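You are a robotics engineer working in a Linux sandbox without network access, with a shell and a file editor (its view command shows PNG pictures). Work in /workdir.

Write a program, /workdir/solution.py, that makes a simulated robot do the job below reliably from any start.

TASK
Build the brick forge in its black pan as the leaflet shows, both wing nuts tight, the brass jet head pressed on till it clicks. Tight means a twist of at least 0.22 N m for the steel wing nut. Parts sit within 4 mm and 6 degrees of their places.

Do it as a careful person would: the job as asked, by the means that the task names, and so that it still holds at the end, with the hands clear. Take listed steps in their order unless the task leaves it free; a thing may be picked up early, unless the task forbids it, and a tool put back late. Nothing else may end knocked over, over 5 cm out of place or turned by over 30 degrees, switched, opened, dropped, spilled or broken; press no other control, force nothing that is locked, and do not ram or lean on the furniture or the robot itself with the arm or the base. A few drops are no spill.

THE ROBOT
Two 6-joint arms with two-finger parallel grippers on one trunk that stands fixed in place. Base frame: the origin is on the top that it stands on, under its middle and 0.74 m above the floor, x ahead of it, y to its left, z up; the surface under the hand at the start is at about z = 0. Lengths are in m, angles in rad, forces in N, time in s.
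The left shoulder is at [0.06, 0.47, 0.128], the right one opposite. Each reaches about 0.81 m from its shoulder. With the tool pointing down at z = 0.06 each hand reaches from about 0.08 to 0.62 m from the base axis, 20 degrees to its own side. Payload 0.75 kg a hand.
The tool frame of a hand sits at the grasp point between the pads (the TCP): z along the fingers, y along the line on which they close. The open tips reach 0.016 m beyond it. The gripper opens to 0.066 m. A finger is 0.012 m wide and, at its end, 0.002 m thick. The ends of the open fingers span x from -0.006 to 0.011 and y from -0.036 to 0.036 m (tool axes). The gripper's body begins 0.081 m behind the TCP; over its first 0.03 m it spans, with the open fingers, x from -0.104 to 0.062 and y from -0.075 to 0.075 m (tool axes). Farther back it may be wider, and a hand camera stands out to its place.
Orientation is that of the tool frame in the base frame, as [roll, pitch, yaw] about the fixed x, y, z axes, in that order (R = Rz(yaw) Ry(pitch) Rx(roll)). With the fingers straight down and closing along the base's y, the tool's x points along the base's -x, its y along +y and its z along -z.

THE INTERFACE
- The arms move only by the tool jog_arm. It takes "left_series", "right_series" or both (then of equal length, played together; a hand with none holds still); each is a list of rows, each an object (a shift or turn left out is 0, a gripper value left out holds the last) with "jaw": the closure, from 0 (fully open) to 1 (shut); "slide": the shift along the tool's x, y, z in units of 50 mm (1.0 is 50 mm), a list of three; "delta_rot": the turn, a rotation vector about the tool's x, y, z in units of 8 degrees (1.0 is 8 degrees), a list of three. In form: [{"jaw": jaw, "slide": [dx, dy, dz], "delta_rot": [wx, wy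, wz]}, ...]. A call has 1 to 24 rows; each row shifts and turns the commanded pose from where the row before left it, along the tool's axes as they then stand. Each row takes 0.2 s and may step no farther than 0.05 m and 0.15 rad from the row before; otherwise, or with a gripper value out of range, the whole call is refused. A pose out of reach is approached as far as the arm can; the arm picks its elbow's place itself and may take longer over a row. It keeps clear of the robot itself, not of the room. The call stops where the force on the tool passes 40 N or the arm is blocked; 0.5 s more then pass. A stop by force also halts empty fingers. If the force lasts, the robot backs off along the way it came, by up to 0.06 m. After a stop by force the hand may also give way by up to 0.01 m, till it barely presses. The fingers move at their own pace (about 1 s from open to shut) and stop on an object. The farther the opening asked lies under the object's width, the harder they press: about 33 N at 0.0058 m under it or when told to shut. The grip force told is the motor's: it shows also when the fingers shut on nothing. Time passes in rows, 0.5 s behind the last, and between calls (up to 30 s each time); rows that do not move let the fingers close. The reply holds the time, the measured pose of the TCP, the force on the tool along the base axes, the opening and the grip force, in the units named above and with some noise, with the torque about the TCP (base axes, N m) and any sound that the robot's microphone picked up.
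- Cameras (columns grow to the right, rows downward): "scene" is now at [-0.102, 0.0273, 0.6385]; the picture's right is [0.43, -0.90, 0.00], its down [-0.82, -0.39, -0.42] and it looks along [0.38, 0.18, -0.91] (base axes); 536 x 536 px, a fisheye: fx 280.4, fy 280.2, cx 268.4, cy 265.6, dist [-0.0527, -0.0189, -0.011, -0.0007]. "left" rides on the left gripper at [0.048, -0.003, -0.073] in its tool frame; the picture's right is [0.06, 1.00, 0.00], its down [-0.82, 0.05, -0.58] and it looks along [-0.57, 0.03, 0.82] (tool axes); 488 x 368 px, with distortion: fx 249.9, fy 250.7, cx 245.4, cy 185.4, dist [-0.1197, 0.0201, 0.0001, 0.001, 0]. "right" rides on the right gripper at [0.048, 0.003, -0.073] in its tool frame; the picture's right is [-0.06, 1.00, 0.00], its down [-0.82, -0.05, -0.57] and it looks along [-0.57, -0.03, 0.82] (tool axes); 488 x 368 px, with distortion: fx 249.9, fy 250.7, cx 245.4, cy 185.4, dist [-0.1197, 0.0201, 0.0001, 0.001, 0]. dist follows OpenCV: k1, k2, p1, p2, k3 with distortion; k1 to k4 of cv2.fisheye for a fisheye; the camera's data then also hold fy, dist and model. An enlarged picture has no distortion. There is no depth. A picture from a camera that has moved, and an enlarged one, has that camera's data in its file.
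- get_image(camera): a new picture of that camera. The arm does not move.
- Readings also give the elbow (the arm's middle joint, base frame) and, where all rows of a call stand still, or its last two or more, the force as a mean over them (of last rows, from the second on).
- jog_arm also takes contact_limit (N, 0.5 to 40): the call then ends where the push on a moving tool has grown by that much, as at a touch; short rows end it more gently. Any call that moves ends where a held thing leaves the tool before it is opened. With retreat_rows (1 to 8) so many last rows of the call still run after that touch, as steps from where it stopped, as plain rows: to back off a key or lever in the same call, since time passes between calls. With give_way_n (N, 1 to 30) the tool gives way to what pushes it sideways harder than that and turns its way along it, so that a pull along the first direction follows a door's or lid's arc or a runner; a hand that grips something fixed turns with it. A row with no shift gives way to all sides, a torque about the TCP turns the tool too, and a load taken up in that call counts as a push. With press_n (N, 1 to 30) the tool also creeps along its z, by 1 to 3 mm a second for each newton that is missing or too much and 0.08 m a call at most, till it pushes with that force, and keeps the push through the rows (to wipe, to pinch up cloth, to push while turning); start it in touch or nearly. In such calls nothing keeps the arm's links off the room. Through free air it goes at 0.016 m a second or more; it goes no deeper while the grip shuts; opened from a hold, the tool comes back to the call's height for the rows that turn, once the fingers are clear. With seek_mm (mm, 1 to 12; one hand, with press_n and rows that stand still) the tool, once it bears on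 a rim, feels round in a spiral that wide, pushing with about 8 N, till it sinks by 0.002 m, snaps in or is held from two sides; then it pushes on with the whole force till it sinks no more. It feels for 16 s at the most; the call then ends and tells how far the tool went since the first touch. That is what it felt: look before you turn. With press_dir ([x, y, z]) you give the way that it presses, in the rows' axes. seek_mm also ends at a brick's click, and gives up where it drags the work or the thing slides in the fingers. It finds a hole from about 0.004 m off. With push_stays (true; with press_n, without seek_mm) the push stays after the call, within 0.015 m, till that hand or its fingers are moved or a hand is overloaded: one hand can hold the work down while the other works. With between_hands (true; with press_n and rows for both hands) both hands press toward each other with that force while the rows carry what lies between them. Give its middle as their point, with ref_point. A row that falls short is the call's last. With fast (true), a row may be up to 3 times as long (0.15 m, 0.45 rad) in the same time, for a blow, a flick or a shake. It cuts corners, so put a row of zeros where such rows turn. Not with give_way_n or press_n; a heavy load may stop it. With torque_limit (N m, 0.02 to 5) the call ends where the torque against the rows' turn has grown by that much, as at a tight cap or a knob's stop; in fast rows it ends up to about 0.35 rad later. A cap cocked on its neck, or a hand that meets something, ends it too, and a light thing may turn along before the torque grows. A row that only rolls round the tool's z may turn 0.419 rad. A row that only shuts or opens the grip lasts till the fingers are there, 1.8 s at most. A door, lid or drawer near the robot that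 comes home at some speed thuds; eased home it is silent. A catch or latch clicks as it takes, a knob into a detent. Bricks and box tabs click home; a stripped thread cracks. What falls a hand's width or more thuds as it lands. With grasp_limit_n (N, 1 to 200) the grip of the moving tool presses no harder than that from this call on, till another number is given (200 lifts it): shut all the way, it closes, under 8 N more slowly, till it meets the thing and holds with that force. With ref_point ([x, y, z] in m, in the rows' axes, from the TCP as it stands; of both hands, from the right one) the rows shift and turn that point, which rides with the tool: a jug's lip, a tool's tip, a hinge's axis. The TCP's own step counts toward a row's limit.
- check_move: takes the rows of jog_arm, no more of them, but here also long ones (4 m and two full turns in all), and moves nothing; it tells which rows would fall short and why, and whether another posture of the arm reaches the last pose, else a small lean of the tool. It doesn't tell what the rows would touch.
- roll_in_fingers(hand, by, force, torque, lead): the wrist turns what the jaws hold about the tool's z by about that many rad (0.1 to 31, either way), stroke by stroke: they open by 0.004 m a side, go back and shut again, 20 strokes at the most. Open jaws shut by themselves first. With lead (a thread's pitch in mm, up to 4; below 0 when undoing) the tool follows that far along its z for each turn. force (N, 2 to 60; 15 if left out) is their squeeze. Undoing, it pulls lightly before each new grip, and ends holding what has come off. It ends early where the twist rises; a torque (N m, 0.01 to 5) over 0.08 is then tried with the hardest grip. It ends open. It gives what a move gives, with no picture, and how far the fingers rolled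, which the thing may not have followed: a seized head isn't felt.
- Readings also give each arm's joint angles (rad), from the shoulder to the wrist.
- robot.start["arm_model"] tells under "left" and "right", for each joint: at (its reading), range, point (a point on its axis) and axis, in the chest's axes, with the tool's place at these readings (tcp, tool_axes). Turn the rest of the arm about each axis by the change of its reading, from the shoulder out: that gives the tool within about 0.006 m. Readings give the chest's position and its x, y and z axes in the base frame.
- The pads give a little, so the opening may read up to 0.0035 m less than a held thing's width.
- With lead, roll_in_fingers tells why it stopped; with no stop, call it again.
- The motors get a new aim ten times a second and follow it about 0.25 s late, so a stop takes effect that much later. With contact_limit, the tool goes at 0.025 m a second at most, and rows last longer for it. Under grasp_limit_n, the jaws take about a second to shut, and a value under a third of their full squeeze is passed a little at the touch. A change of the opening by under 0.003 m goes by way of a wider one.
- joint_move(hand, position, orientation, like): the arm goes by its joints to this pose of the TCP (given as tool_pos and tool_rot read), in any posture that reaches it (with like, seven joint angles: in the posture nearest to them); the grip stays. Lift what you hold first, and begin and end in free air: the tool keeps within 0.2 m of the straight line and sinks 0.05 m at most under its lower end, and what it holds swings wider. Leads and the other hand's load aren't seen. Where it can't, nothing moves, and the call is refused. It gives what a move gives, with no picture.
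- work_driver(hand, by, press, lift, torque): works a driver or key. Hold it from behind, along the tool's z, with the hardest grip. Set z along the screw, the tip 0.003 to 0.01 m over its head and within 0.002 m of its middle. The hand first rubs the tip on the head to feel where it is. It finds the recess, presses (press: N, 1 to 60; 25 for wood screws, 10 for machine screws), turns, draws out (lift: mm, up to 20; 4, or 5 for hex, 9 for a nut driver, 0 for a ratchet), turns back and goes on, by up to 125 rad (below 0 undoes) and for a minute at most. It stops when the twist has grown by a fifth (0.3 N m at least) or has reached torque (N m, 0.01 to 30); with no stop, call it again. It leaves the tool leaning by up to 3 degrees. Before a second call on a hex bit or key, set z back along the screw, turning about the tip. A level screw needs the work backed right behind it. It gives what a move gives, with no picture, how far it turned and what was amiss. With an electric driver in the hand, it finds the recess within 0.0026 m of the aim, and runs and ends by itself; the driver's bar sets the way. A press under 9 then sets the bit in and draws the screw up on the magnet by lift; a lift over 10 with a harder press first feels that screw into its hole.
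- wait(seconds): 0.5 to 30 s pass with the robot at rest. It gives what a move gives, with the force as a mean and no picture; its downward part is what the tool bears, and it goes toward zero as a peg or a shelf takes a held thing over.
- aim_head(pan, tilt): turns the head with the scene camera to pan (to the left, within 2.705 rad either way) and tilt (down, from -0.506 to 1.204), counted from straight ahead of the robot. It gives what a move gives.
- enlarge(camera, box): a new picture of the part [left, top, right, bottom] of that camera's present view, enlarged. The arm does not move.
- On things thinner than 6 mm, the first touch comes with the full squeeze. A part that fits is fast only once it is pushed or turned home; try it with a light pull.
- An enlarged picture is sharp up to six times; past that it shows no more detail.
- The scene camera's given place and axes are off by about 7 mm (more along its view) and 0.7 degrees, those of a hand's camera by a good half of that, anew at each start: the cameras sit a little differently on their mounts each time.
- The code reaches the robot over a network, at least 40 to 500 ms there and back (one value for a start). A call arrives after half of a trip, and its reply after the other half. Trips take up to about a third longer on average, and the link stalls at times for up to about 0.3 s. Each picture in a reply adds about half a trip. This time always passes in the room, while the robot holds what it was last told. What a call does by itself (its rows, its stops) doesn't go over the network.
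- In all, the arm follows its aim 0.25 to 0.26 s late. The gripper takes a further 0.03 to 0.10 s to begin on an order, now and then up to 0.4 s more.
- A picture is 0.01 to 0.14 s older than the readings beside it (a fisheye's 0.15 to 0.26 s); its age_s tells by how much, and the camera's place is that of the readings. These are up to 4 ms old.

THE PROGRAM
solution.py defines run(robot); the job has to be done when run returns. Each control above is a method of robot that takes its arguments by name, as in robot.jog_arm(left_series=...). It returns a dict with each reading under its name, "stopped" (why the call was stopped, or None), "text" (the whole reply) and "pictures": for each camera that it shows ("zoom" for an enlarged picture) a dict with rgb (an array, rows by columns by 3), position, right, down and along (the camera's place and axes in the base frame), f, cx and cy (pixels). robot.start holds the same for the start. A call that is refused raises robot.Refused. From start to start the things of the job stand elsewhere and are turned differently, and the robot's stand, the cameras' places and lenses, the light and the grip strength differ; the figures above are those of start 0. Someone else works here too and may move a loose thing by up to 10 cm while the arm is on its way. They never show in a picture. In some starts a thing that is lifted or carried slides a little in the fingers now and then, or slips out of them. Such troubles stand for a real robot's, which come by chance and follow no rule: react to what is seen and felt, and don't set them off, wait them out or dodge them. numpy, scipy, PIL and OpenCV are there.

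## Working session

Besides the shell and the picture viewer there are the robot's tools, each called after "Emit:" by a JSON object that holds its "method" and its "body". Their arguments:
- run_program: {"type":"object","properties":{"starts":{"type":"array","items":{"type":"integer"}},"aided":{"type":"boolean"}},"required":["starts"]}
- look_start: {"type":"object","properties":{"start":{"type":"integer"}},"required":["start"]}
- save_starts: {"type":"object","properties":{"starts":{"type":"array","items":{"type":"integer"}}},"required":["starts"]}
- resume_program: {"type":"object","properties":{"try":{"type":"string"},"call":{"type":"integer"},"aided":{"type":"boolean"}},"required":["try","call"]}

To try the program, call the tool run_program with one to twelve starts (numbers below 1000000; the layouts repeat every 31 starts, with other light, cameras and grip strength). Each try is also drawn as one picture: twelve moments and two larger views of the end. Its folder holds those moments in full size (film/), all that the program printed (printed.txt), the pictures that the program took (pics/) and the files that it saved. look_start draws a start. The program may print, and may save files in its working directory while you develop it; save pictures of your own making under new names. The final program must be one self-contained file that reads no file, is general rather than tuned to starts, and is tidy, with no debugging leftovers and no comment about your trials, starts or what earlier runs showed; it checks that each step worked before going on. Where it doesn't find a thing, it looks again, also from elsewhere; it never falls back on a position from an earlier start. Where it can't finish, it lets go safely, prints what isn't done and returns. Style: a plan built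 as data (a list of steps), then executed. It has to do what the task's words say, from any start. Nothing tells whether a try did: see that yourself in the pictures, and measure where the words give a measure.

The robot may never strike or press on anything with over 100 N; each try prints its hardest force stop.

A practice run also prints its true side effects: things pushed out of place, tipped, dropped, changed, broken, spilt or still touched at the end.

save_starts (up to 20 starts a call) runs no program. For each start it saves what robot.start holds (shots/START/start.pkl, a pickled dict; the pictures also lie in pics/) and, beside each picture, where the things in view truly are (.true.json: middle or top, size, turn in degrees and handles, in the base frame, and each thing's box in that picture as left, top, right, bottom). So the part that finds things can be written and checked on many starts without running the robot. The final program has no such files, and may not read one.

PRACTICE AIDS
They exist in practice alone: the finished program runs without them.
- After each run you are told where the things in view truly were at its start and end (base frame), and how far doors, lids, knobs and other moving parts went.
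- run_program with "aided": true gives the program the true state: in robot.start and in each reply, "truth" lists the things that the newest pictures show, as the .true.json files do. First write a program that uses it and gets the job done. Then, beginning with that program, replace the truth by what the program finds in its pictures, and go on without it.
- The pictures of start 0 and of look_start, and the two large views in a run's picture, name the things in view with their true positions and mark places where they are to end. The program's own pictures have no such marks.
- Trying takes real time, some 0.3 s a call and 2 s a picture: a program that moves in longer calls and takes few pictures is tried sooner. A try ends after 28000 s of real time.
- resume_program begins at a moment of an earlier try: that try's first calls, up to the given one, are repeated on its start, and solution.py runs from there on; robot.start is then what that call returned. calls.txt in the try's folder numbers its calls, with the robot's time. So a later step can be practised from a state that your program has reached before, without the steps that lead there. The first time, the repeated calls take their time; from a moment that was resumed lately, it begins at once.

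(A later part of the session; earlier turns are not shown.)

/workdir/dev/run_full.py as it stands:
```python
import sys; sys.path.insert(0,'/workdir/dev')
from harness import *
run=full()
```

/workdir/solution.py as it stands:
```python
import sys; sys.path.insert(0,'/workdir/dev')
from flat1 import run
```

Emit:
{"method": "run_program", "body": {"starts": [200,201,202,204,205,206,208,209], "aided": true}}

```text
start 200: the program ran to its end; ended at 205 s after 130 calls; force stops 0; side effects: none; picture: runs/045_start200/film.png
truly, at the start (base frame, m): orange hearth tile middle [0.178, -0.058, 0.013], turned -15.0 degrees; back wall brick middle [0.369, 0.211, 0.043], turned 178.0 degrees; long wall brick middle [0.325, 0.091, 0.043], turned 82.0 degrees; long wall brick middle [0.187, 0.281, 0.043], turned -170.0 degrees; orange door brick middle [0.189, -0.198, 0.028], turned 17.0 degrees; forge roof middle [0.391, -0.37, 0.031], turned -87.0 degrees; burner tube middle [0.227, -0.405, 0.064], turned -81.0 degrees; steel wing nut middle [0.16, 0.081, 0.013], turned -111.0 degrees; steel wing nut middle [0.614, 0.23, 0.013], turned -172.0 degrees; brass jet head middle [0.341, -0.169, 0.027], turned -109.0 degrees; leaflet middle [0.625, -0.255, 0.133], turned -87.0 degrees
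truly, at the end (base frame, m): orange hearth tile middle [0.178, -0.058, 0.013], turned -15.0 degrees; back wall brick middle [0.373, 0.24, 0.016], turned 178.0 degrees; long wall brick middle [0.325, 0.091, 0.043], turned 82.0 degrees; long wall brick middle [0.187, 0.281, 0.043], turned -170.0 degrees; orange door brick middle [0.189, -0.198, 0.028], turned 17.0 degrees; forge roof middle [0.391, -0.37, 0.031], turned -87.0 degrees; burner tube middle [0.227, -0.405, 0.064], turned -81.0 degrees; steel wing nut middle [0.16, 0.081, 0.013], turned -111.0 degrees; steel wing nut middle [0.614, 0.23, 0.013], turned -172.0 degrees; brass jet head middle [0.341, -0.169, 0.027], turned -109.0 degrees
[65] variant 2 left ([0.371, 0.265, 0.016], 90, 178.0) mid ([0.37, 0.257, 0.016], 90, 178.0) end ([0.37, 0.257, 0.016], 90, 178.0) 
[94] variant 3 left ([0.37, 0.257, 0.016], 90, 178.0) mid ([0.373, 0.247, 0.016], 90, 178.0) end ([0.373, 0.247, 0.016], 90, 178.0) ([-1.7, 3.6, 7.9], 0.0613)
[121] variant 1 left ([0.373, 0.247, 0.016], 90, 178.0) mid ([0.373, 0.24, 0.016], 90, 178.0) end ([0.373, 0.24, 0.016], 90, 178.0) 
cpu 46 sim 203 calls 130 wall 13:38:05-13:43:50

start 201: the program ran to its end; ended at 228 s after 131 calls; force stops 0; side effects: none; picture: runs/045_start201/film.png
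truly, at the start (base frame, m): orange hearth tile middle [0.138, 0.095, 0.013], turned 78.0 degrees; back wall brick middle [0.395, 0.298, 0.043], turned 10.0 degrees; long wall brick middle [0.222, 0.28, 0.043], turned -144.0 degrees; long wall brick middle [0.526, 0.289, 0.043], turned -14.0 degrees; orange door brick middle [0.17, -0.199, 0.028], turned 177.0 degrees; forge roof middle [0.38, -0.138, 0.031], turned 0.0 degrees; burner tube middle [0.392, -0.351, 0.058], turned 80.0 degrees; steel wing nut middle [0.525, 0.142, 0.013], turned -40.0 degrees; steel wing nut middle [0.36, 0.418, 0.013], turned -151.0 degrees; brass jet head middle [0.149, -0.263, 0.027], turned -30.0 degrees; leaflet middle [0.621, -0.215, 0.133], turned -89.0 degrees
truly, at the end (base frame, m): orange hearth tile middle [0.138, 0.095, 0.013], turned 78.0 degrees; back wall brick middle [0.395, 0.298, 0.043], turned 10.0 degrees; long wall brick middle [0.207, 0.267, 0.016], turned 117.0 degrees; long wall brick middle [0.526, 0.289, 0.043], turned -14.0 degrees; orange door brick middle [0.17, -0.199, 0.028], turned 177.0 degrees; forge roof middle [0.38, -0.138, 0.031], turned 0.0 degrees; burner tube middle [0.392, -0.351, 0.058], turned 80.0 degrees; steel wing nut middle [0.525, 0.142, 0.013], turned -40.0 degrees; steel wing nut middle [0.36, 0.418, 0.013], turned -151.0 degrees; brass jet head middle [0.149, -0.263, 0.027], turned -30.0 degrees
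[69] variant 3 left ([0.178, 0.248, 0.016], 90, -144.0) mid ([0.19, 0.255, 0.016], 90, -145.0) end ([0.19, 0.255, 0.016], 90, -145.0) ([-5.0, 2.1, 13.9], 0.0635)
[95] variant 1 left ([0.19, 0.255, 0.016], 90, -145.0) mid ([0.199, 0.262, 0.016], 90, 120.0) end ([0.199, 0.262, 0.016], 90, 120.0) 
[122] variant 2 left ([0.199, 0.262, 0.016], 90, 120.0) mid ([0.207, 0.267, 0.016], 90, 117.0) end ([0.207, 0.267, 0.016], 90, 117.0) 
cpu 40 sim 225 calls 131 wall 13:38:05-13:43:45

start 202: the program ran to its end; ended at 79 s after 35 calls; force stops 0; side effects: none; picture: runs/045_start202/film.png
truly, at the start (base frame, m): orange hearth tile middle [0.355, 0.293, 0.013], turned -93.0 degrees; back wall brick middle [0.546, 0.197, 0.043], turned 12.0 degrees; long wall brick middle [0.165, 0.071, 0.043], turned -130.0 degrees; long wall brick middle [0.06, 0.211, 0.043], turned -89.0 degrees; orange door brick middle [0.172, -0.266, 0.028], turned 61.0 degrees; forge roof middle [0.374, -0.257, 0.031], turned -168.0 degrees; burner tube middle [0.428, -0.408, 0.058], turned -164.0 degrees; steel wing nut middle [0.256, 0.381, 0.013], turned -172.0 degrees; steel wing nut middle [0.282, 0.155, 0.013], turned 103.0 degrees; brass jet head middle [0.159, -0.341, 0.027], turned 131.0 degrees; leaflet middle [0.611, -0.331, 0.133], turned -90.0 degrees
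truly, at the end (base frame, m): orange hearth tile middle [0.355, 0.293, 0.013], turned -93.0 degrees; back wall brick middle [0.546, 0.197, 0.043], turned 12.0 degrees; long wall brick middle [0.165, 0.071, 0.043], turned -130.0 degrees; long wall brick middle [0.06, 0.211, 0.043], turned -89.0 degrees; orange door brick middle [0.172, -0.266, 0.028], turned 61.0 degrees; forge roof middle [0.374, -0.257, 0.031], turned -168.0 degrees; burner tube middle [0.428, -0.408, 0.058], turned -164.0 degrees; steel wing nut middle [0.256, 0.381, 0.013], turned -172.0 degrees; steel wing nut middle [0.282, 0.155, 0.013], turned 103.0 degrees; brass jet head middle [0.159, -0.341, 0.027], turned 131.0 degrees; leaflet middle [0.611, -0.331, 0.133], turned -90.0 degrees
[35] nothing to topple
cpu 23 sim 78 calls 35 wall 13:38:23-13:40:51

start 204: the program ran to its end; ended at 191 s after 133 calls; force stops 0; side effects: none; picture: runs/045_start204/film.png
truly, at the start (base frame, m): orange hearth tile middle [0.248, 0.409, 0.013], turned 103.0 degrees; back wall brick middle [0.571, 0.124, 0.043], turned -74.0 degrees; long wall brick middle [0.183, 0.267, 0.043], turned 51.0 degrees; long wall brick middle [0.528, 0.359, 0.043], turned -112.0 degrees; orange door brick middle [0.436, -0.441, 0.028], turned -171.0 degrees; forge roof middle [0.39, -0.245, 0.031], turned 84.0 degrees; burner tube middle [0.244, -0.532, 0.058], turned -115.0 degrees; steel wing nut middle [0.21, 0.01, 0.013], turned 27.0 degrees; steel wing nut middle [0.207, 0.075, 0.013], turned -54.0 degrees; brass jet head middle [0.125, -0.1, 0.027], turned 22.0 degrees; leaflet middle [0.618, -0.276, 0.133], turned -90.0 degrees
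truly, at the end (base frame, m): orange hearth tile middle [0.248, 0.409, 0.013], turned 103.0 degrees; back wall brick middle [0.571, 0.124, 0.043], turned -74.0 degrees; long wall brick middle [0.164, 0.242, 0.016], turned -151.0 degrees; long wall brick middle [0.528, 0.359, 0.043], turned -112.0 degrees; orange door brick middle [0.436, -0.441, 0.028], turned -171.0 degrees; forge roof middle [0.39, -0.245, 0.031], turned 84.0 degrees; burner tube middle [0.244, -0.532, 0.058], turned -115.0 degrees; steel wing nut middle [0.21, 0.01, 0.013], turned 27.0 degrees; steel wing nut middle [0.207, 0.075, 0.013], turned -54.0 degrees; brass jet head middle [0.125, -0.1, 0.027], turned 22.0 degrees
[68] variant 3 left ([0.149, 0.225, 0.016], 90, 51.0) mid ([0.156, 0.233, 0.016], 90, 170.0) end ([0.156, 0.233, 0.016], 90, 170.0) ([-3.5, 2.2, 11.6], 0.0616)
[94] variant 1 left ([0.156, 0.233, 0.016], 90, 170.0) mid ([0.16, 0.238, 0.016], 90, -40.0) end ([0.16, 0.238, 0.016], 90, -40.0) 
[123] variant 2 left ([0.16, 0.238, 0.016], 90, -40.0) mid ([0.164, 0.242, 0.016], 90, -151.0) end ([0.164, 0.242, 0.016], 90, -151.0) 
cpu 42 sim 190 calls 133 wall 13:38:23-13:43:33

start 205: the program ran to its end; ended at 175 s after 134 calls; force stops 0; side effects: none; picture: runs/045_start205/film.png
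truly, at the start (base frame, m): orange hearth tile middle [0.365, 0.152, 0.013], turned 79.0 degrees; back wall brick middle [0.32, 0.431, 0.043], turned -7.0 degrees; long wall brick middle [0.27, 0.303, 0.043], turned -102.0 degrees; long wall brick middle [0.527, 0.231, 0.043], turned 45.0 degrees; orange door brick middle [0.192, -0.064, 0.028], turned -145.0 degrees; forge roof middle [0.4, -0.285, 0.031], turned -90.0 degrees; burner tube middle [0.318, -0.43, 0.058], turned 178.0 degrees; steel wing nut middle [0.161, 0.084, 0.013], turned 112.0 degrees; steel wing nut middle [0.037, 0.186, 0.013], turned -135.0 degrees; brass jet head middle [0.202, -0.219, 0.027], turned 84.0 degrees; leaflet middle [0.619, -0.234, 0.133], turned -93.0 degrees
truly, at the end (base frame, m): orange hearth tile middle [0.365, 0.152, 0.013], turned 79.0 degrees; back wall brick middle [0.323, 0.456, 0.016], turned -6.0 degrees; long wall brick middle [0.27, 0.303, 0.043], turned -102.0 degrees; long wall brick middle [0.527, 0.231, 0.043], turned 45.0 degrees; orange door brick middle [0.192, -0.064, 0.028], turned -145.0 degrees; forge roof middle [0.4, -0.285, 0.031], turned -90.0 degrees; burner tube middle [0.318, -0.43, 0.058], turned 178.0 degrees; steel wing nut middle [0.161, 0.084, 0.013], turned 112.0 degrees; steel wing nut middle [0.037, 0.186, 0.013], turned -135.0 degrees; brass jet head middle [0.202, -0.219, 0.027], turned 84.0 degrees
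[66] variant 1 left ([0.326, 0.484, 0.016], 90, -7.0) mid ([0.325, 0.474, 0.016], 90, -6.0) end ([0.325, 0.474, 0.016], 90, -6.0) 
[93] variant 2 left ([0.325, 0.474, 0.016], 90, -6.0) mid ([0.324, 0.468, 0.016], 90, -7.0) end ([0.324, 0.468, 0.016], 90, -7.0) 
[125] variant 3 left ([0.324, 0.468, 0.016], 90, -7.0) mid ([0.323, 0.456, 0.016], 90, -6.0) end ([0.323, 0.456, 0.016], 90, -6.0) ([0.2, 2.7, 7.2], 0.0612)
cpu 35 sim 174 calls 134 wall 13:38:04-13:43:00

start 206: the program ran to its end; ended at 199 s after 135 calls; force stops 0; side effects: none; picture: runs/045_start206/film.png
truly, at the start (base frame, m): orange hearth tile middle [0.422, 0.326, 0.013], turned 173.0 degrees; back wall brick middle [0.606, 0.062, 0.043], turned -124.0 degrees; long wall brick middle [0.561, 0.243, 0.043], turned 156.0 degrees; long wall brick middle [0.262, 0.225, 0.043], turned 158.0 degrees; orange door brick middle [0.14, -0.344, 0.028], turned 4.0 degrees; forge roof middle [0.391, -0.285, 0.031], turned 93.0 degrees; burner tube middle [0.202, -0.18, 0.058], turned -74.0 degrees; steel wing nut middle [0.307, 0.389, 0.013], turned 178.0 degrees; steel wing nut middle [0.213, 0.007, 0.013], turned -86.0 degrees; brass jet head middle [0.34, -0.127, 0.027], turned -15.0 degrees; leaflet middle [0.611, -0.253, 0.133], turned -88.0 degrees
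truly, at the end (base frame, m): orange hearth tile middle [0.422, 0.326, 0.013], turned 173.0 degrees; back wall brick middle [0.606, 0.062, 0.043], turned -124.0 degrees; long wall brick middle [0.561, 0.243, 0.043], turned 156.0 degrees; long wall brick middle [0.235, 0.234, 0.016], turned 173.0 degrees; orange door brick middle [0.14, -0.344, 0.028], turned 4.0 degrees; forge roof middle [0.391, -0.285, 0.031], turned 93.0 degrees; burner tube middle [0.202, -0.18, 0.058], turned -74.0 degrees; steel wing nut middle [0.307, 0.389, 0.013], turned 178.0 degrees; steel wing nut middle [0.213, 0.007, 0.013], turned -86.0 degrees; brass jet head middle [0.34, -0.127, 0.027], turned -15.0 degrees
[67] variant 1 left ([0.212, 0.245, 0.016], 90, 158.0) mid ([0.218, 0.242, 0.016], 90, 70.0) end ([0.218, 0.242, 0.016], 90, 70.0) 
[95] variant 2 left ([0.218, 0.242, 0.016], 90, 70.0) mid ([0.225, 0.239, 0.016], 90, -107.0) end ([0.225, 0.239, 0.016], 90, -107.0) 
[124] variant 3 left ([0.225, 0.239, 0.016], 90, -107.0) mid ([0.235, 0.234, 0.016], 90, 173.0) end ([0.235, 0.234, 0.016], 90, 173.0) ([-3.2, 3.0, 8.5], 0.0602)
cpu 41 sim 198 calls 135 wall 13:38:24-13:43:49

start 208: the program ran to its end; ended at 191 s after 135 calls; force stops 0; side effects: none; picture: runs/045_start208/film.png
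truly, at the start (base frame, m): orange hearth tile middle [0.364, 0.184, 0.013], turned 91.0 degrees; back wall brick middle [0.614, 0.153, 0.043], turned -138.0 degrees; long wall brick middle [0.209, 0.105, 0.043], turned -18.0 degrees; long wall brick middle [0.308, 0.33, 0.043], turned 8.0 degrees; orange door brick middle [0.168, -0.12, 0.028], turned -40.0 degrees; forge roof middle [0.375, -0.257, 0.031], turned 178.0 degrees; burner tube middle [0.11, -0.193, 0.015], turned -58.0 degrees; steel wing nut middle [0.602, 0.378, 0.013], turned -1.0 degrees; steel wing nut middle [0.095, -0.027, 0.013], turned 12.0 degrees; brass jet head middle [0.345, -0.439, 0.027], turned 114.0 degrees; leaflet middle [0.601, -0.244, 0.133], turned -88.0 degrees
truly, at the end (base frame, m): orange hearth tile middle [0.364, 0.184, 0.013], turned 91.0 degrees; back wall brick middle [0.614, 0.153, 0.043], turned -138.0 degrees; long wall brick middle [0.209, 0.105, 0.043], turned -18.0 degrees; long wall brick middle [0.334, 0.333, 0.016], turned -4.0 degrees; orange door brick middle [0.168, -0.12, 0.028], turned -40.0 degrees; forge roof middle [0.375, -0.257, 0.031], turned 178.0 degrees; burner tube middle [0.11, -0.193, 0.015], turned -58.0 degrees; steel wing nut middle [0.602, 0.378, 0.013], turned -1.0 degrees; steel wing nut middle [0.095, -0.027, 0.013], turned 12.0 degrees; brass jet head middle [0.345, -0.439, 0.027], turned 114.0 degrees
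[67] variant 1 left ([0.361, 0.337, 0.016], 90, -172.0) mid ([0.354, 0.336, 0.016], 90, 96.0) end ([0.354, 0.336, 0.016], 90, 96.0) 
[95] variant 2 left ([0.354, 0.336, 0.016], 90, 96.0) mid ([0.345, 0.334, 0.016], 90, -88.0) end ([0.345, 0.334, 0.016], 90, -88.0) 
[126] variant 3 left ([0.345, 0.334, 0.016], 90, -88.0) mid ([0.334, 0.333, 0.016], 90, -4.0) end ([0.334, 0.333, 0.016], 90, -4.0) ([1.2, -0.3, 4.8], 0.0606)
cpu 44 sim 190 calls 135 wall 13:38:24-13:43:43

start 209: the program ran to its end; ended at 220 s after 130 calls; force stops 0; side effects: none; picture: runs/045_start209/film.png
truly, at the start (base frame, m): orange hearth tile middle [0.435, 0.491, 0.013], turned -86.0 degrees; back wall brick middle [0.586, 0.064, 0.043], turned -67.0 degrees; long wall brick middle [0.371, 0.173, 0.043], turned -67.0 degrees; long wall brick middle [0.258, 0.281, 0.043], turned -102.0 degrees; orange door brick middle [0.206, -0.031, 0.028], turned 76.0 degrees; forge roof middle [0.364, -0.197, 0.031], turned -173.0 degrees; burner tube middle [0.129, -0.228, 0.058], turned 124.0 degrees; steel wing nut middle [0.055, 0.193, 0.013], turned 44.0 degrees; steel wing nut middle [0.176, 0.045, 0.013], turned -177.0 degrees; brass jet head middle [0.134, -0.325, 0.027], turned 40.0 degrees; leaflet middle [0.61, -0.275, 0.133], turned -89.0 degrees
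truly, at the end (base frame, m): orange hearth tile middle [0.435, 0.491, 0.013], turned -86.0 degrees; back wall brick middle [0.586, 0.064, 0.043], turned -67.0 degrees; long wall brick middle [0.371, 0.173, 0.043], turned -67.0 degrees; long wall brick middle [0.26, 0.289, 0.016], turned -101.0 degrees; orange door brick middle [0.206, -0.031, 0.028], turned 76.0 degrees; forge roof middle [0.364, -0.197, 0.031], turned -173.0 degrees; burner tube middle [0.129, -0.228, 0.058], turned 124.0 degrees; steel wing nut middle [0.055, 0.193, 0.013], turned 44.0 degrees; steel wing nut middle [0.176, 0.045, 0.013], turned -177.0 degrees; brass jet head middle [0.134, -0.325, 0.027], turned 40.0 degrees
[65] variant 1 left ([0.269, 0.335, 0.016], 90, -102.0) mid ([0.266, 0.322, 0.016], 90, 176.0) end ([0.266, 0.322, 0.016], 90, 176.0) 
[92] variant 2 left ([0.266, 0.322, 0.016], 90, 176.0) mid ([0.264, 0.312, 0.016], 90, 104.0) end ([0.264, 0.312, 0.016], 90, 104.0) 
[121] variant 3 left ([0.264, 0.312, 0.016], 90, 104.0) mid ([0.26, 0.289, 0.016], 90, -101.0) end ([0.26, 0.289, 0.016], 90, -101.0) ([-3.4, 6.0, 17.3], 0.0623)
cpu 40 sim 217 calls 130 wall 13:38:05-13:43:39
```

```bash
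cd /workdir; cp dev/run_full.py solution.py
```

```text
(no output)
```

Emit:
{"method": "run_program", "body": {"starts": [212,213,214,215,216,217,218,220,221,222,223,234], "aided": true}}

```text
start 212: the program ran to its end; ended at 1254 s after 855 calls; force stops 0; side effects: none; picture: runs/046_start212/film.png
truly, at the start (base frame, m): orange hearth tile middle [0.155, 0.086, 0.013], turned -92.0 degrees; back wall brick middle [0.344, 0.167, 0.043], turned -74.0 degrees; long wall brick middle [0.436, 0.23, 0.043], turned 13.0 degrees; long wall brick middle [0.068, 0.253, 0.043], turned 8.0 degrees; orange door brick middle [0.3, -0.572, 0.028], turned 132.0 degrees; forge roof middle [0.389, -0.296, 0.031], turned -78.0 degrees; burner tube middle [0.201, -0.138, 0.058], turned 27.0 degrees; steel wing nut middle [0.503, 0.023, 0.013], turned 58.0 degrees; steel wing nut middle [0.248, 0.292, 0.013], turned 49.0 degrees; brass jet head middle [0.22, -0.423, 0.033], turned -87.0 degrees; leaflet middle [0.632, -0.356, 0.133], turned -90.0 degrees
truly, at the end (base frame, m): orange hearth tile middle [0.371, -0.049, 0.041], turned -90.0 degrees; back wall brick middle [0.462, -0.05, 0.071], turned -90.0 degrees; long wall brick middle [0.37, -0.097, 0.07], turned -90.0 degrees; long wall brick middle [0.369, -0.004, 0.07], turned 90.0 degrees; orange door brick middle [0.275, -0.051, 0.056], turned -90.0 degrees; forge roof middle [0.388, -0.049, 0.143], turned -90.0 degrees; burner tube middle [0.388, -0.049, 0.179], turned 21.0 degrees; steel wing nut middle [0.387, -0.139, 0.152], turned 73.0 degrees; steel wing nut middle [0.386, 0.039, 0.153], turned 26.0 degrees; brass jet head middle [0.388, -0.049, 0.248], turned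 64.0 degrees
[835] stand the door in its slot: the door is not seen in its place
[855] The forge is built.
cpu 93 sim 1254 calls 855 wall 13:44:59-14:13:12

start 213: the program ran to its end; ended at 1306 s after 931 calls; force stops 0; side effects: none; picture: runs/046_start213/film.png
truly, at the start (base frame, m): orange hearth tile middle [0.335, 0.239, 0.013], turned -90.0 degrees; back wall brick middle [0.626, 0.153, 0.043], turned -16.0 degrees; long wall brick middle [0.153, 0.035, 0.043], turned 0.0 degrees; long wall brick middle [0.378, 0.373, 0.043], turned 74.0 degrees; orange door brick middle [0.221, 0.026, 0.028], turned -86.0 degrees; forge roof middle [0.393, -0.22, 0.031], turned 91.0 degrees; burner tube middle [0.338, -0.338, 0.015], turned 55.0 degrees; steel wing nut middle [0.087, 0.271, 0.013], turned 29.0 degrees; steel wing nut middle [0.215, 0.236, 0.013], turned -50.0 degrees; brass jet head middle [0.34, -0.406, 0.027], turned 26.0 degrees; leaflet middle [0.604, -0.177, 0.133], turned -89.0 degrees
truly, at the end (base frame, m): orange hearth tile middle [0.37, 0.05, 0.041], turned -90.0 degrees; back wall brick middle [0.463, 0.051, 0.071], turned -90.0 degrees; long wall brick middle [0.371, 0.003, 0.07], turned 90.0 degrees; long wall brick middle [0.371, 0.097, 0.07], turned 90.0 degrees; orange door brick middle [0.274, 0.051, 0.056], turned -90.0 degrees; forge roof middle [0.388, 0.049, 0.143], turned -90.0 degrees; burner tube middle [0.388, 0.049, 0.179], turned -10.0 degrees; steel wing nut middle [0.386, 0.139, 0.153], turned 103.0 degrees; steel wing nut middle [0.386, -0.039, 0.152], turned 87.0 degrees; brass jet head middle [0.388, 0.049, 0.248], turned 0.0 degrees
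[276] lay the roof on: the roof is not where it should be
[817] press the jet head on: the jet head is not where it should be
[931] The forge is built.
cpu 100 sim 1306 calls 931 wall 13:45:23-14:14:34

start 214: the program ran to its end; ended at 1696 s after 948 calls; force stops 0; side effects: none; picture: runs/046_start214/film.png
truly, at the start (base frame, m): orange hearth tile middle [0.339, 0.208, 0.013], turned 44.0 degrees; back wall brick middle [0.621, 0.142, 0.043], turned -152.0 degrees; long wall brick middle [0.356, 0.32, 0.043], turned -93.0 degrees; long wall brick middle [0.175, 0.373, 0.043], turned -76.0 degrees; orange door brick middle [0.143, 0.004, 0.028], turned -158.0 degrees; forge roof middle [0.336, -0.235, 0.031], turned 46.0 degrees; burner tube middle [0.129, -0.312, 0.058], turned -176.0 degrees; steel wing nut middle [0.509, 0.345, 0.013], turned -17.0 degrees; steel wing nut middle [0.177, 0.16, 0.013], turned -117.0 degrees; brass jet head middle [0.099, -0.328, 0.015], turned -3.0 degrees; leaflet middle [0.605, -0.232, 0.133], turned -88.0 degrees
truly, at the end (base frame, m): orange hearth tile middle [0.37, 0.0, 0.041], turned 90.0 degrees; back wall brick middle [0.462, 0.0, 0.071], turned 91.0 degrees; long wall brick middle [0.371, -0.046, 0.07], turned -90.0 degrees; long wall brick middle [0.37, 0.047, 0.07], turned 90.0 degrees; orange door brick middle [0.275, -0.001, 0.056], turned -90.0 degrees; forge roof middle [0.388, 0.0, 0.143], turned 90.0 degrees; burner tube middle [0.388, 0.0, 0.179], turned 73.0 degrees; steel wing nut middle [0.386, -0.089, 0.152], turned 86.0 degrees; steel wing nut middle [0.386, 0.089, 0.153], turned -79.0 degrees; brass jet head middle [0.388, 0.0, 0.248], turned -162.0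 degrees
[44] lay the hearth tile: the left arm was stopped in row 4 (left hand): the held thing left the tool; the commanded pose is now the measured one
[75] lay the hearth tile: the left arm was stopped in row 6 (left hand): the held thing left the tool; the commanded pose is now the measured one
[108] lay the hearth tile: the tile does not sit in the hand as it did
[796] press the jet head on: the right arm was stopped in row 10 (right hand): the held thing left the tool; the commanded pose is now the measured one
[948] The forge is built.
cpu 103 sim 1695 calls 948 wall 13:45:22-14:19:22

start 215: the program ran to its end; ended at 1045 s after 778 calls; force stops 0; side effects: none; picture: runs/046_start215/film.png
truly, at the start (base frame, m): orange hearth tile middle [0.596, 0.339, 0.013], turned -122.0 degrees; back wall brick middle [0.461, 0.199, 0.043], turned 134.0 degrees; long wall brick middle [0.037, 0.267, 0.043], turned 57.0 degrees; long wall brick middle [0.246, 0.332, 0.043], turned -119.0 degrees; orange door brick middle [0.128, -0.019, 0.028], turned 32.0 degrees; forge roof middle [0.368, -0.317, 0.031], turned 93.0 degrees; burner tube middle [0.309, -0.175, 0.058], turned 95.0 degrees; steel wing nut middle [0.162, 0.087, 0.013], turned 135.0 degrees; steel wing nut middle [0.165, 0.156, 0.013], turned -134.0 degrees; brass jet head middle [0.217, -0.146, 0.027], turned -114.0 degrees; leaflet middle [0.603, -0.204, 0.133], turned -85.0 degrees
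truly, at the end (base frame, m): orange hearth tile middle [0.369, 0.0, 0.041], turned -90.0 degrees; back wall brick middle [0.463, -0.001, 0.071], turned 90.0 degrees; long wall brick middle [0.369, -0.046, 0.07], turned 90.0 degrees; long wall brick middle [0.37, 0.048, 0.07], turned -90.0 degrees; orange door brick middle [0.275, 0.0, 0.056], turned 90.0 degrees; forge roof middle [0.386, 0.0, 0.143], turned 90.0 degrees; burner tube middle [0.387, 0.0, 0.179], turned 94.0 degrees; steel wing nut middle [0.386, 0.089, 0.153], turned -79.0 degrees; steel wing nut middle [0.386, -0.089, 0.152], turned -88.0 degrees; brass jet head middle [0.387, 0.0, 0.248], turned -116.0 degrees
[250] start the left wing nut: the first nut is not where it should be
[778] The forge is built.
cpu 77 sim 1045 calls 778 wall 13:44:42-14:09:51

start 216: the program ran to its end; ended at 1307 s after 895 calls; force stops 0; side effects: none; picture: runs/046_start216/film.png
truly, at the start (base frame, m): orange hearth tile middle [0.391, 0.424, 0.013], turned 99.0 degrees; back wall brick middle [0.515, 0.058, 0.043], turned -105.0 degrees; long wall brick middle [0.485, 0.285, 0.043], turned -13.0 degrees; long wall brick middle [0.233, 0.31, 0.043], turned -146.0 degrees; orange door brick middle [0.161, -0.086, 0.028], turned -173.0 degrees; forge roof middle [0.387, -0.305, 0.031], turned 109.0 degrees; burner tube middle [0.346, -0.193, 0.015], turned 120.0 degrees; steel wing nut middle [0.146, 0.199, 0.013], turned -168.0 degrees; steel wing nut middle [0.36, 0.147, 0.013], turned -164.0 degrees; brass jet head middle [0.374, -0.123, 0.027], turned -56.0 degrees
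truly, at the end (base frame, m): orange hearth tile middle [0.37, 0.0, 0.041], turned 90.0 degrees; long wall brick middle [0.371, -0.048, 0.07], turned -90.0 degrees; long wall brick middle [0.372, 0.047, 0.07], turned -90.0 degrees; orange door brick middle [0.275, 0.0, 0.056], turned -89.0 degrees; forge roof middle [0.388, 0.0, 0.143], turned 90.0 degrees; burner tube middle [0.388, -0.001, 0.179], turned -103.0 degrees; steel wing nut middle [0.386, 0.089, 0.153], turned -83.0 degrees; steel wing nut middle [0.386, -0.089, 0.152], turned -86.0 degrees; brass jet head middle [0.388, -0.001, 0.248], turned -58.0 degrees
[663] put the burner tube in: the tube lies otherwise than it seemed from afar
[895] The forge is built.
cpu 103 sim 1306 calls 895 wall 13:45:21-14:14:12

start 217: the program ran to its end; ended at 962 s after 696 calls; force stops 0; side effects: none; picture: runs/046_start217/film.png
truly, at the start (base frame, m): orange hearth tile middle [0.443, 0.178, 0.013], turned 71.0 degrees; back wall brick middle [0.579, 0.315, 0.043], turned -83.0 degrees; long wall brick middle [0.308, 0.299, 0.043], turned -101.0 degrees; long wall brick middle [0.291, 0.393, 0.043], turned -93.0 degrees; orange door brick middle [0.165, 0.109, 0.028], turned 103.0 degrees; forge roof middle [0.355, -0.26, 0.031], turned 173.0 degrees; burner tube middle [0.168, -0.312, 0.058], turned -127.0 degrees; steel wing nut middle [0.117, 0.005, 0.013], turned 21.0 degrees; steel wing nut middle [0.027, 0.262, 0.013], turned -72.0 degrees; brass jet head middle [0.233, -0.058, 0.027], turned -38.0 degrees; leaflet middle [0.601, -0.355, 0.133], turned -91.0 degrees
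truly, at the end (base frame, m): orange hearth tile middle [0.37, 0.0, 0.041], turned 90.0 degrees; back wall brick middle [0.461, 0.001, 0.071], turned -90.0 degrees; long wall brick middle [0.37, -0.048, 0.07], turned -90.0 degrees; long wall brick middle [0.37, 0.047, 0.07], turned -90.0 degrees; orange door brick middle [0.275, 0.0, 0.056], turned 90.0 degrees; forge roof middle [0.388, 0.001, 0.143], turned 90.0 degrees; burner tube middle [0.388, 0.0, 0.179], turned -106.0 degrees; steel wing nut middle [0.386, -0.089, 0.152], turned 89.0 degrees; steel wing nut middle [0.386, 0.089, 0.153], turned 99.0 degrees; brass jet head middle [0.387, 0.0, 0.248], turned 22.0 degrees; leaflet middle [0.601, -0.355, 0.133], turned -91.0 degrees
[696] The forge is built.
cpu 65 sim 962 calls 696 wall 13:44:57-14:08:50

start 218: the program ran to its end; ended at 1193 s after 818 calls; force stops 0; side effects: none; picture: runs/046_start218/film.png
truly, at the start (base frame, m): orange hearth tile middle [0.228, 0.119, 0.013], turned -18.0 degrees; back wall brick middle [0.314, 0.414, 0.043], turned -2.0 degrees; long wall brick middle [0.352, 0.29, 0.043], turned -116.0 degrees; long wall brick middle [0.481, 0.213, 0.043], turned -9.0 degrees; orange door brick middle [0.222, -0.06, 0.028], turned 118.0 degrees; forge roof middle [0.358, -0.41, 0.031], turned 176.0 degrees; burner tube middle [0.399, -0.174, 0.058], turned -79.0 degrees; steel wing nut middle [0.144, -0.02, 0.013], turned 84.0 degrees; steel wing nut middle [0.23, 0.254, 0.013], turned -15.0 degrees; brass jet head middle [0.295, -0.236, 0.027], turned -169.0 degrees; leaflet middle [0.599, -0.248, 0.133], turned -95.0 degrees
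truly, at the end (base frame, m): orange hearth tile middle [0.37, -0.049, 0.041], turned -90.0 degrees; back wall brick middle [0.462, -0.05, 0.071], turned -90.0 degrees; long wall brick middle [0.37, -0.002, 0.07], turned -90.0 degrees; long wall brick middle [0.371, -0.097, 0.07], turned -90.0 degrees; orange door brick middle [0.274, -0.049, 0.056], turned 90.0 degrees; forge roof middle [0.387, -0.049, 0.143], turned 90.0 degrees; burner tube middle [0.388, -0.049, 0.179], turned -172.0 degrees; steel wing nut middle [0.387, -0.139, 0.152], turned 82.0 degrees; steel wing nut middle [0.386, 0.039, 0.153], turned -153.0 degrees; brass jet head middle [0.387, -0.049, 0.248], turned 102.0 degrees
[818] The forge is built.
cpu 76 sim 1192 calls 818 wall 13:45:17-14:12:04

start 220: the program ran to its end; ended at 1077 s after 735 calls; force stops 0; side effects: none; picture: runs/046_start220/film.png
truly, at the start (base frame, m): orange hearth tile middle [0.324, 0.228, 0.013], turned -36.0 degrees; back wall brick middle [0.299, 0.433, 0.043], turned -114.0 degrees; long wall brick middle [0.503, 0.44, 0.043], turned -85.0 degrees; long wall brick middle [0.56, 0.251, 0.043], turned 40.0 degrees; orange door brick middle [0.092, -0.207, 0.028], turned 103.0 degrees; forge roof middle [0.341, -0.134, 0.031], turned 8.0 degrees; burner tube middle [-0.004, -0.269, 0.058], turned -126.0 degrees; steel wing nut middle [0.173, 0.087, 0.013], turned 129.0 degrees; steel wing nut middle [0.062, 0.131, 0.013], turned -172.0 degrees; brass jet head middle [0.323, -0.336, 0.027], turned 13.0 degrees; leaflet middle [0.578, -0.249, 0.133], turned -88.0 degrees
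truly, at the end (base frame, m): orange hearth tile middle [0.321, 0.05, 0.041], turned 90.0 degrees; back wall brick middle [0.412, 0.05, 0.071], turned -90.0 degrees; long wall brick middle [0.319, 0.097, 0.07], turned -90.0 degrees; long wall brick middle [0.32, 0.003, 0.07], turned 90.0 degrees; orange door brick middle [0.224, 0.05, 0.056], turned 90.0 degrees; forge roof middle [0.338, 0.05, 0.143], turned -90.0 degrees; burner tube middle [0.338, 0.051, 0.179], turned -121.0 degrees; steel wing nut middle [0.336, -0.039, 0.152], turned 98.0 degrees; steel wing nut middle [0.336, 0.139, 0.153], turned -83.0 degrees; brass jet head middle [0.338, 0.05, 0.248], turned 13.0 degrees
[255] start the left wing nut: the first nut is not where it should be
[735] The forge is built.
cpu 67 sim 1077 calls 735 wall 13:44:42-14:09:44

start 221: the program ran to its end; ended at 1010 s after 829 calls; force stops 0; side effects: none; picture: runs/046_start221/film.png
truly, at the start (base frame, m): orange hearth tile middle [0.184, -0.034, 0.013], turned -165.0 degrees; back wall brick middle [0.201, 0.18, 0.043], turned -61.0 degrees; long wall brick middle [0.403, 0.211, 0.043], turned 136.0 degrees; long wall brick middle [0.433, 0.429, 0.043], turned -92.0 degrees; orange door brick middle [0.225, -0.232, 0.028], turned 70.0 degrees; forge roof middle [0.407, -0.212, 0.031], turned -85.0 degrees; burner tube middle [0.235, -0.362, 0.064], turned 114.0 degrees; steel wing nut middle [0.178, 0.293, 0.013], turned -105.0 degrees; steel wing nut middle [0.215, 0.381, 0.013], turned 150.0 degrees; brass jet head middle [0.044, -0.272, 0.027], turned -67.0 degrees; leaflet middle [0.621, -0.259, 0.133], turned -90.0 degrees
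truly, at the end (base frame, m): orange hearth tile middle [0.371, 0.0, 0.041], turned 90.0 degrees; back wall brick middle [0.463, 0.001, 0.071], turned -90.0 degrees; long wall brick middle [0.372, -0.046, 0.07], turned -90.0 degrees; long wall brick middle [0.371, 0.047, 0.07], turned -90.0 degrees; orange door brick middle [0.274, 0.0, 0.056], turned 90.0 degrees; forge roof middle [0.388, 0.0, 0.143], turned -90.0 degrees; burner tube middle [0.387, 0.0, 0.179], turned 116.0 degrees; steel wing nut middle [0.387, -0.089, 0.152], turned 82.0 degrees; steel wing nut middle [0.386, 0.089, 0.153], turned -78.0 degrees; brass jet head middle [0.387, 0.0, 0.248], turned -7.0 degrees
[266] start the left wing nut: the first nut is not where it should be
[829] The forge is built.
cpu 77 sim 1010 calls 829 wall 13:44:43-14:10:05

start 222: the program ran to its end; ended at 1262 s after 818 calls; force stops 0; side effects: none; picture: runs/046_start222/film.png
truly, at the start (base frame, m): orange hearth tile middle [0.166, 0.28, 0.013], turned -34.0 degrees; back wall brick middle [0.559, 0.112, 0.043], turned 172.0 degrees; long wall brick middle [0.357, 0.244, 0.043], turned -94.0 degrees; long wall brick middle [0.311, 0.406, 0.043], turned -176.0 degrees; orange door brick middle [0.146, 0.13, 0.028], turned -135.0 degrees; forge roof middle [0.385, -0.334, 0.031], turned -95.0 degrees; burner tube middle [0.225, -0.179, 0.058], turned -57.0 degrees; steel wing nut middle [0.104, -0.01, 0.013], turned 47.0 degrees; steel wing nut middle [0.183, -0.064, 0.013], turned -104.0 degrees; brass jet head middle [0.139, -0.174, 0.027], turned 43.0 degrees
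truly, at the end (base frame, m): orange hearth tile middle [0.366, -0.05, 0.045], turned 90.0 degrees; back wall brick middle [0.463, -0.05, 0.071], turned 90.0 degrees; long wall brick middle [0.372, -0.096, 0.07], turned -90.0 degrees; long wall brick middle [0.371, -0.004, 0.07], turned 90.0 degrees; orange door brick middle [0.274, -0.049, 0.056], turned -90.0 degrees; forge roof middle [0.388, -0.049, 0.143], turned -90.0 degrees; burner tube middle [0.388, -0.05, 0.179], turned -57.0 degrees; steel wing nut middle [0.387, -0.139, 0.152], turned 90.0 degrees; steel wing nut middle [0.386, 0.039, 0.153], turned 101.0 degrees; brass jet head middle [0.388, -0.05, 0.248], turned 40.0 degrees; leaflet middle [0.62, -0.392, 0.133], turned -90.0 degrees
[122] lay the hearth tile: the tile does not sit in the hand as it did
[818] The forge is built.
cpu 80 sim 1262 calls 818 wall 13:44:43-14:13:33

start 223: the program ran to its end; ended at 976 s after 766 calls; force stops 0; side effects: none; picture: runs/046_start223/film.png
truly, at the start (base frame, m): orange hearth tile middle [0.115, 0.148, 0.013], turned -144.0 degrees; back wall brick middle [0.296, 0.18, 0.043], turned -69.0 degrees; long wall brick middle [0.175, 0.317, 0.043], turned -172.0 degrees; long wall brick middle [0.467, 0.247, 0.043], turned -79.0 degrees; orange door brick middle [0.367, -0.414, 0.028], turned 179.0 degrees; forge roof middle [0.386, -0.251, 0.031], turned 86.0 degrees; burner tube middle [0.403, -0.536, 0.058], turned 177.0 degrees; steel wing nut middle [0.328, 0.323, 0.013], turned 79.0 degrees; steel wing nut middle [0.141, 0.02, 0.013], turned 41.0 degrees; brass jet head middle [0.201, -0.257, 0.03], turned -22.0 degrees; leaflet middle [0.612, -0.359, 0.133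], turned -86.0 degrees
truly, at the end (base frame, m): orange hearth tile middle [0.369, 0.0, 0.041], turned -90.0 degrees; back wall brick middle [0.462, 0.0, 0.071], turned -90.0 degrees; long wall brick middle [0.37, 0.047, 0.07], turned -89.0 degrees; long wall brick middle [0.369, -0.047, 0.07], turned -90.0 degrees; orange door brick middle [0.275, 0.0, 0.056], turned -90.0 degrees; forge roof middle [0.388, 0.001, 0.143], turned 90.0 degrees; burner tube middle [0.388, 0.0, 0.179], turned 168.0 degrees; steel wing nut middle [0.386, -0.089, 0.152], turned 86.0 degrees; steel wing nut middle [0.386, 0.089, 0.153], turned 101.0 degrees; brass jet head middle [0.388, 0.0, 0.248], turned -26.0 degrees; leaflet middle [0.612, -0.359, 0.133], turned -86.0 degrees
[661] press the jet head on: the jet head lies otherwise than it seemed from afar
[766] The forge is built.
cpu 76 sim 976 calls 766 wall 13:45:00-14:08:41

start 234: the program ran to its end; ended at 994 s after 764 calls; force stops 0; side effects: none; picture: runs/046_start234/film.png
truly, at the start (base frame, m): orange hearth tile middle [0.554, 0.236, 0.013], turned 163.0 degrees; back wall brick middle [0.567, 0.053, 0.043], turned 167.0 degrees; long wall brick middle [0.086, 0.176, 0.043], turned -58.0 degrees; long wall brick middle [0.276, 0.281, 0.043], turned -123.0 degrees; orange door brick middle [0.123, -0.317, 0.028], turned 105.0 degrees; forge roof middle [0.391, -0.239, 0.031], turned 172.0 degrees; burner tube middle [0.303, -0.406, 0.058], turned -44.0 degrees; steel wing nut middle [0.206, 0.139, 0.013], turned -124.0 degrees; steel wing nut middle [0.216, 0.406, 0.013], turned -115.0 degrees; brass jet head middle [0.177, -0.099, 0.027], turned -152.0 degrees; leaflet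 middle [0.629, -0.224, 0.133], turned -89.0 degrees
truly, at the end (base frame, m): orange hearth tile middle [0.371, 0.05, 0.041], turned -90.0 degrees; back wall brick middle [0.463, 0.05, 0.071], turned 90.0 degrees; long wall brick middle [0.37, 0.098, 0.07], turned -90.0 degrees; long wall brick middle [0.372, 0.002, 0.07], turned -90.0 degrees; orange door brick middle [0.275, 0.05, 0.056], turned 90.0 degrees; forge roof middle [0.387, 0.05, 0.143], turned 90.0 degrees; burner tube middle [0.387, 0.049, 0.179], turned -42.0 degrees; steel wing nut middle [0.386, -0.039, 0.152], turned 100.0 degrees; steel wing nut middle [0.386, 0.139, 0.153], turned 106.0 degrees; brass jet head middle [0.387, 0.049, 0.248], turned -89.0 degrees
[708] stand the door in its slot: the door is not where it should be
[764] The forge is built.
cpu 77 sim 994 calls 764 wall 13:44:57-14:09:05
```

```bash
cd /workdir; ls; ls runs | tail -30; cat dev/lg.py; wc -l src/*.py
```

```text
dev
pics
runs
shots
solution.py
src
start0
043_start206
043_start207
043_start208
043_start209
043_start210
043_start211
044_start201
044_start203
044_start205
044_start206
045_start200
045_start201
045_start202
045_start204
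045_start205
045_start206
045_start208
045_start209
046_start212
046_start213
046_start214
046_start215
046_start216
046_start217
046_start218
046_start220
046_start221
046_start222
046_start223
046_start234
"""print calls of a run: lg.py RUN from to"""
import sys,glob,pickle,re,numpy as np
d=min(glob.glob('/workdir/runs/%s*'%sys.argv[1]),key=len); a,b=int(sys.argv[2]),int(sys.argv[3])
recs,moves=pickle.load(open(d+'/recs.pkl','rb')); L={}
for ln in open(d+'/log.txt'):
    m=re.match(r'\[(\d+) \d+\](.*)',ln)
    if m: L.setdefault(int(m[1]),[]).append(m[2])
for n,name,k,r in recs:
    if not a<=n<=b: continue
    ls=L.get(n,[])
    if name=='jog_arm' and not any('  mv' in l for l in ls):
        side='left' if 'left_series' in k else 'right'; rows=k[side+'_series']
        what='jaw %.2f'%rows[-1]['jaw'] if 'jaw' in rows[-1] else 'roll %.2f'%(sum(x['delta_rot'][2] for x in rows)*8*np.pi/180)
        print(n,side[0],what,'q6',r[side+'_joint angles'][-1],'z',r[side+'_tool_pos'][2],'open',r[side+'_opening'],'F',r[side+'_contact_force'],'T',r[side+'_torque'],r.get('heard') or '')
    for l in ls: print(n,l[:190])
   106 src/p0_head.py
   214 src/p1_shapes.py
   156 src/p2_see.py
   175 src/p3_arm.py
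   188 src/p4_world.py
   140 src/p5_route.py
   109 src/p6_find.py
   788 src/p7_job.py
   299 src/p8_steps.py
  2175 total
```

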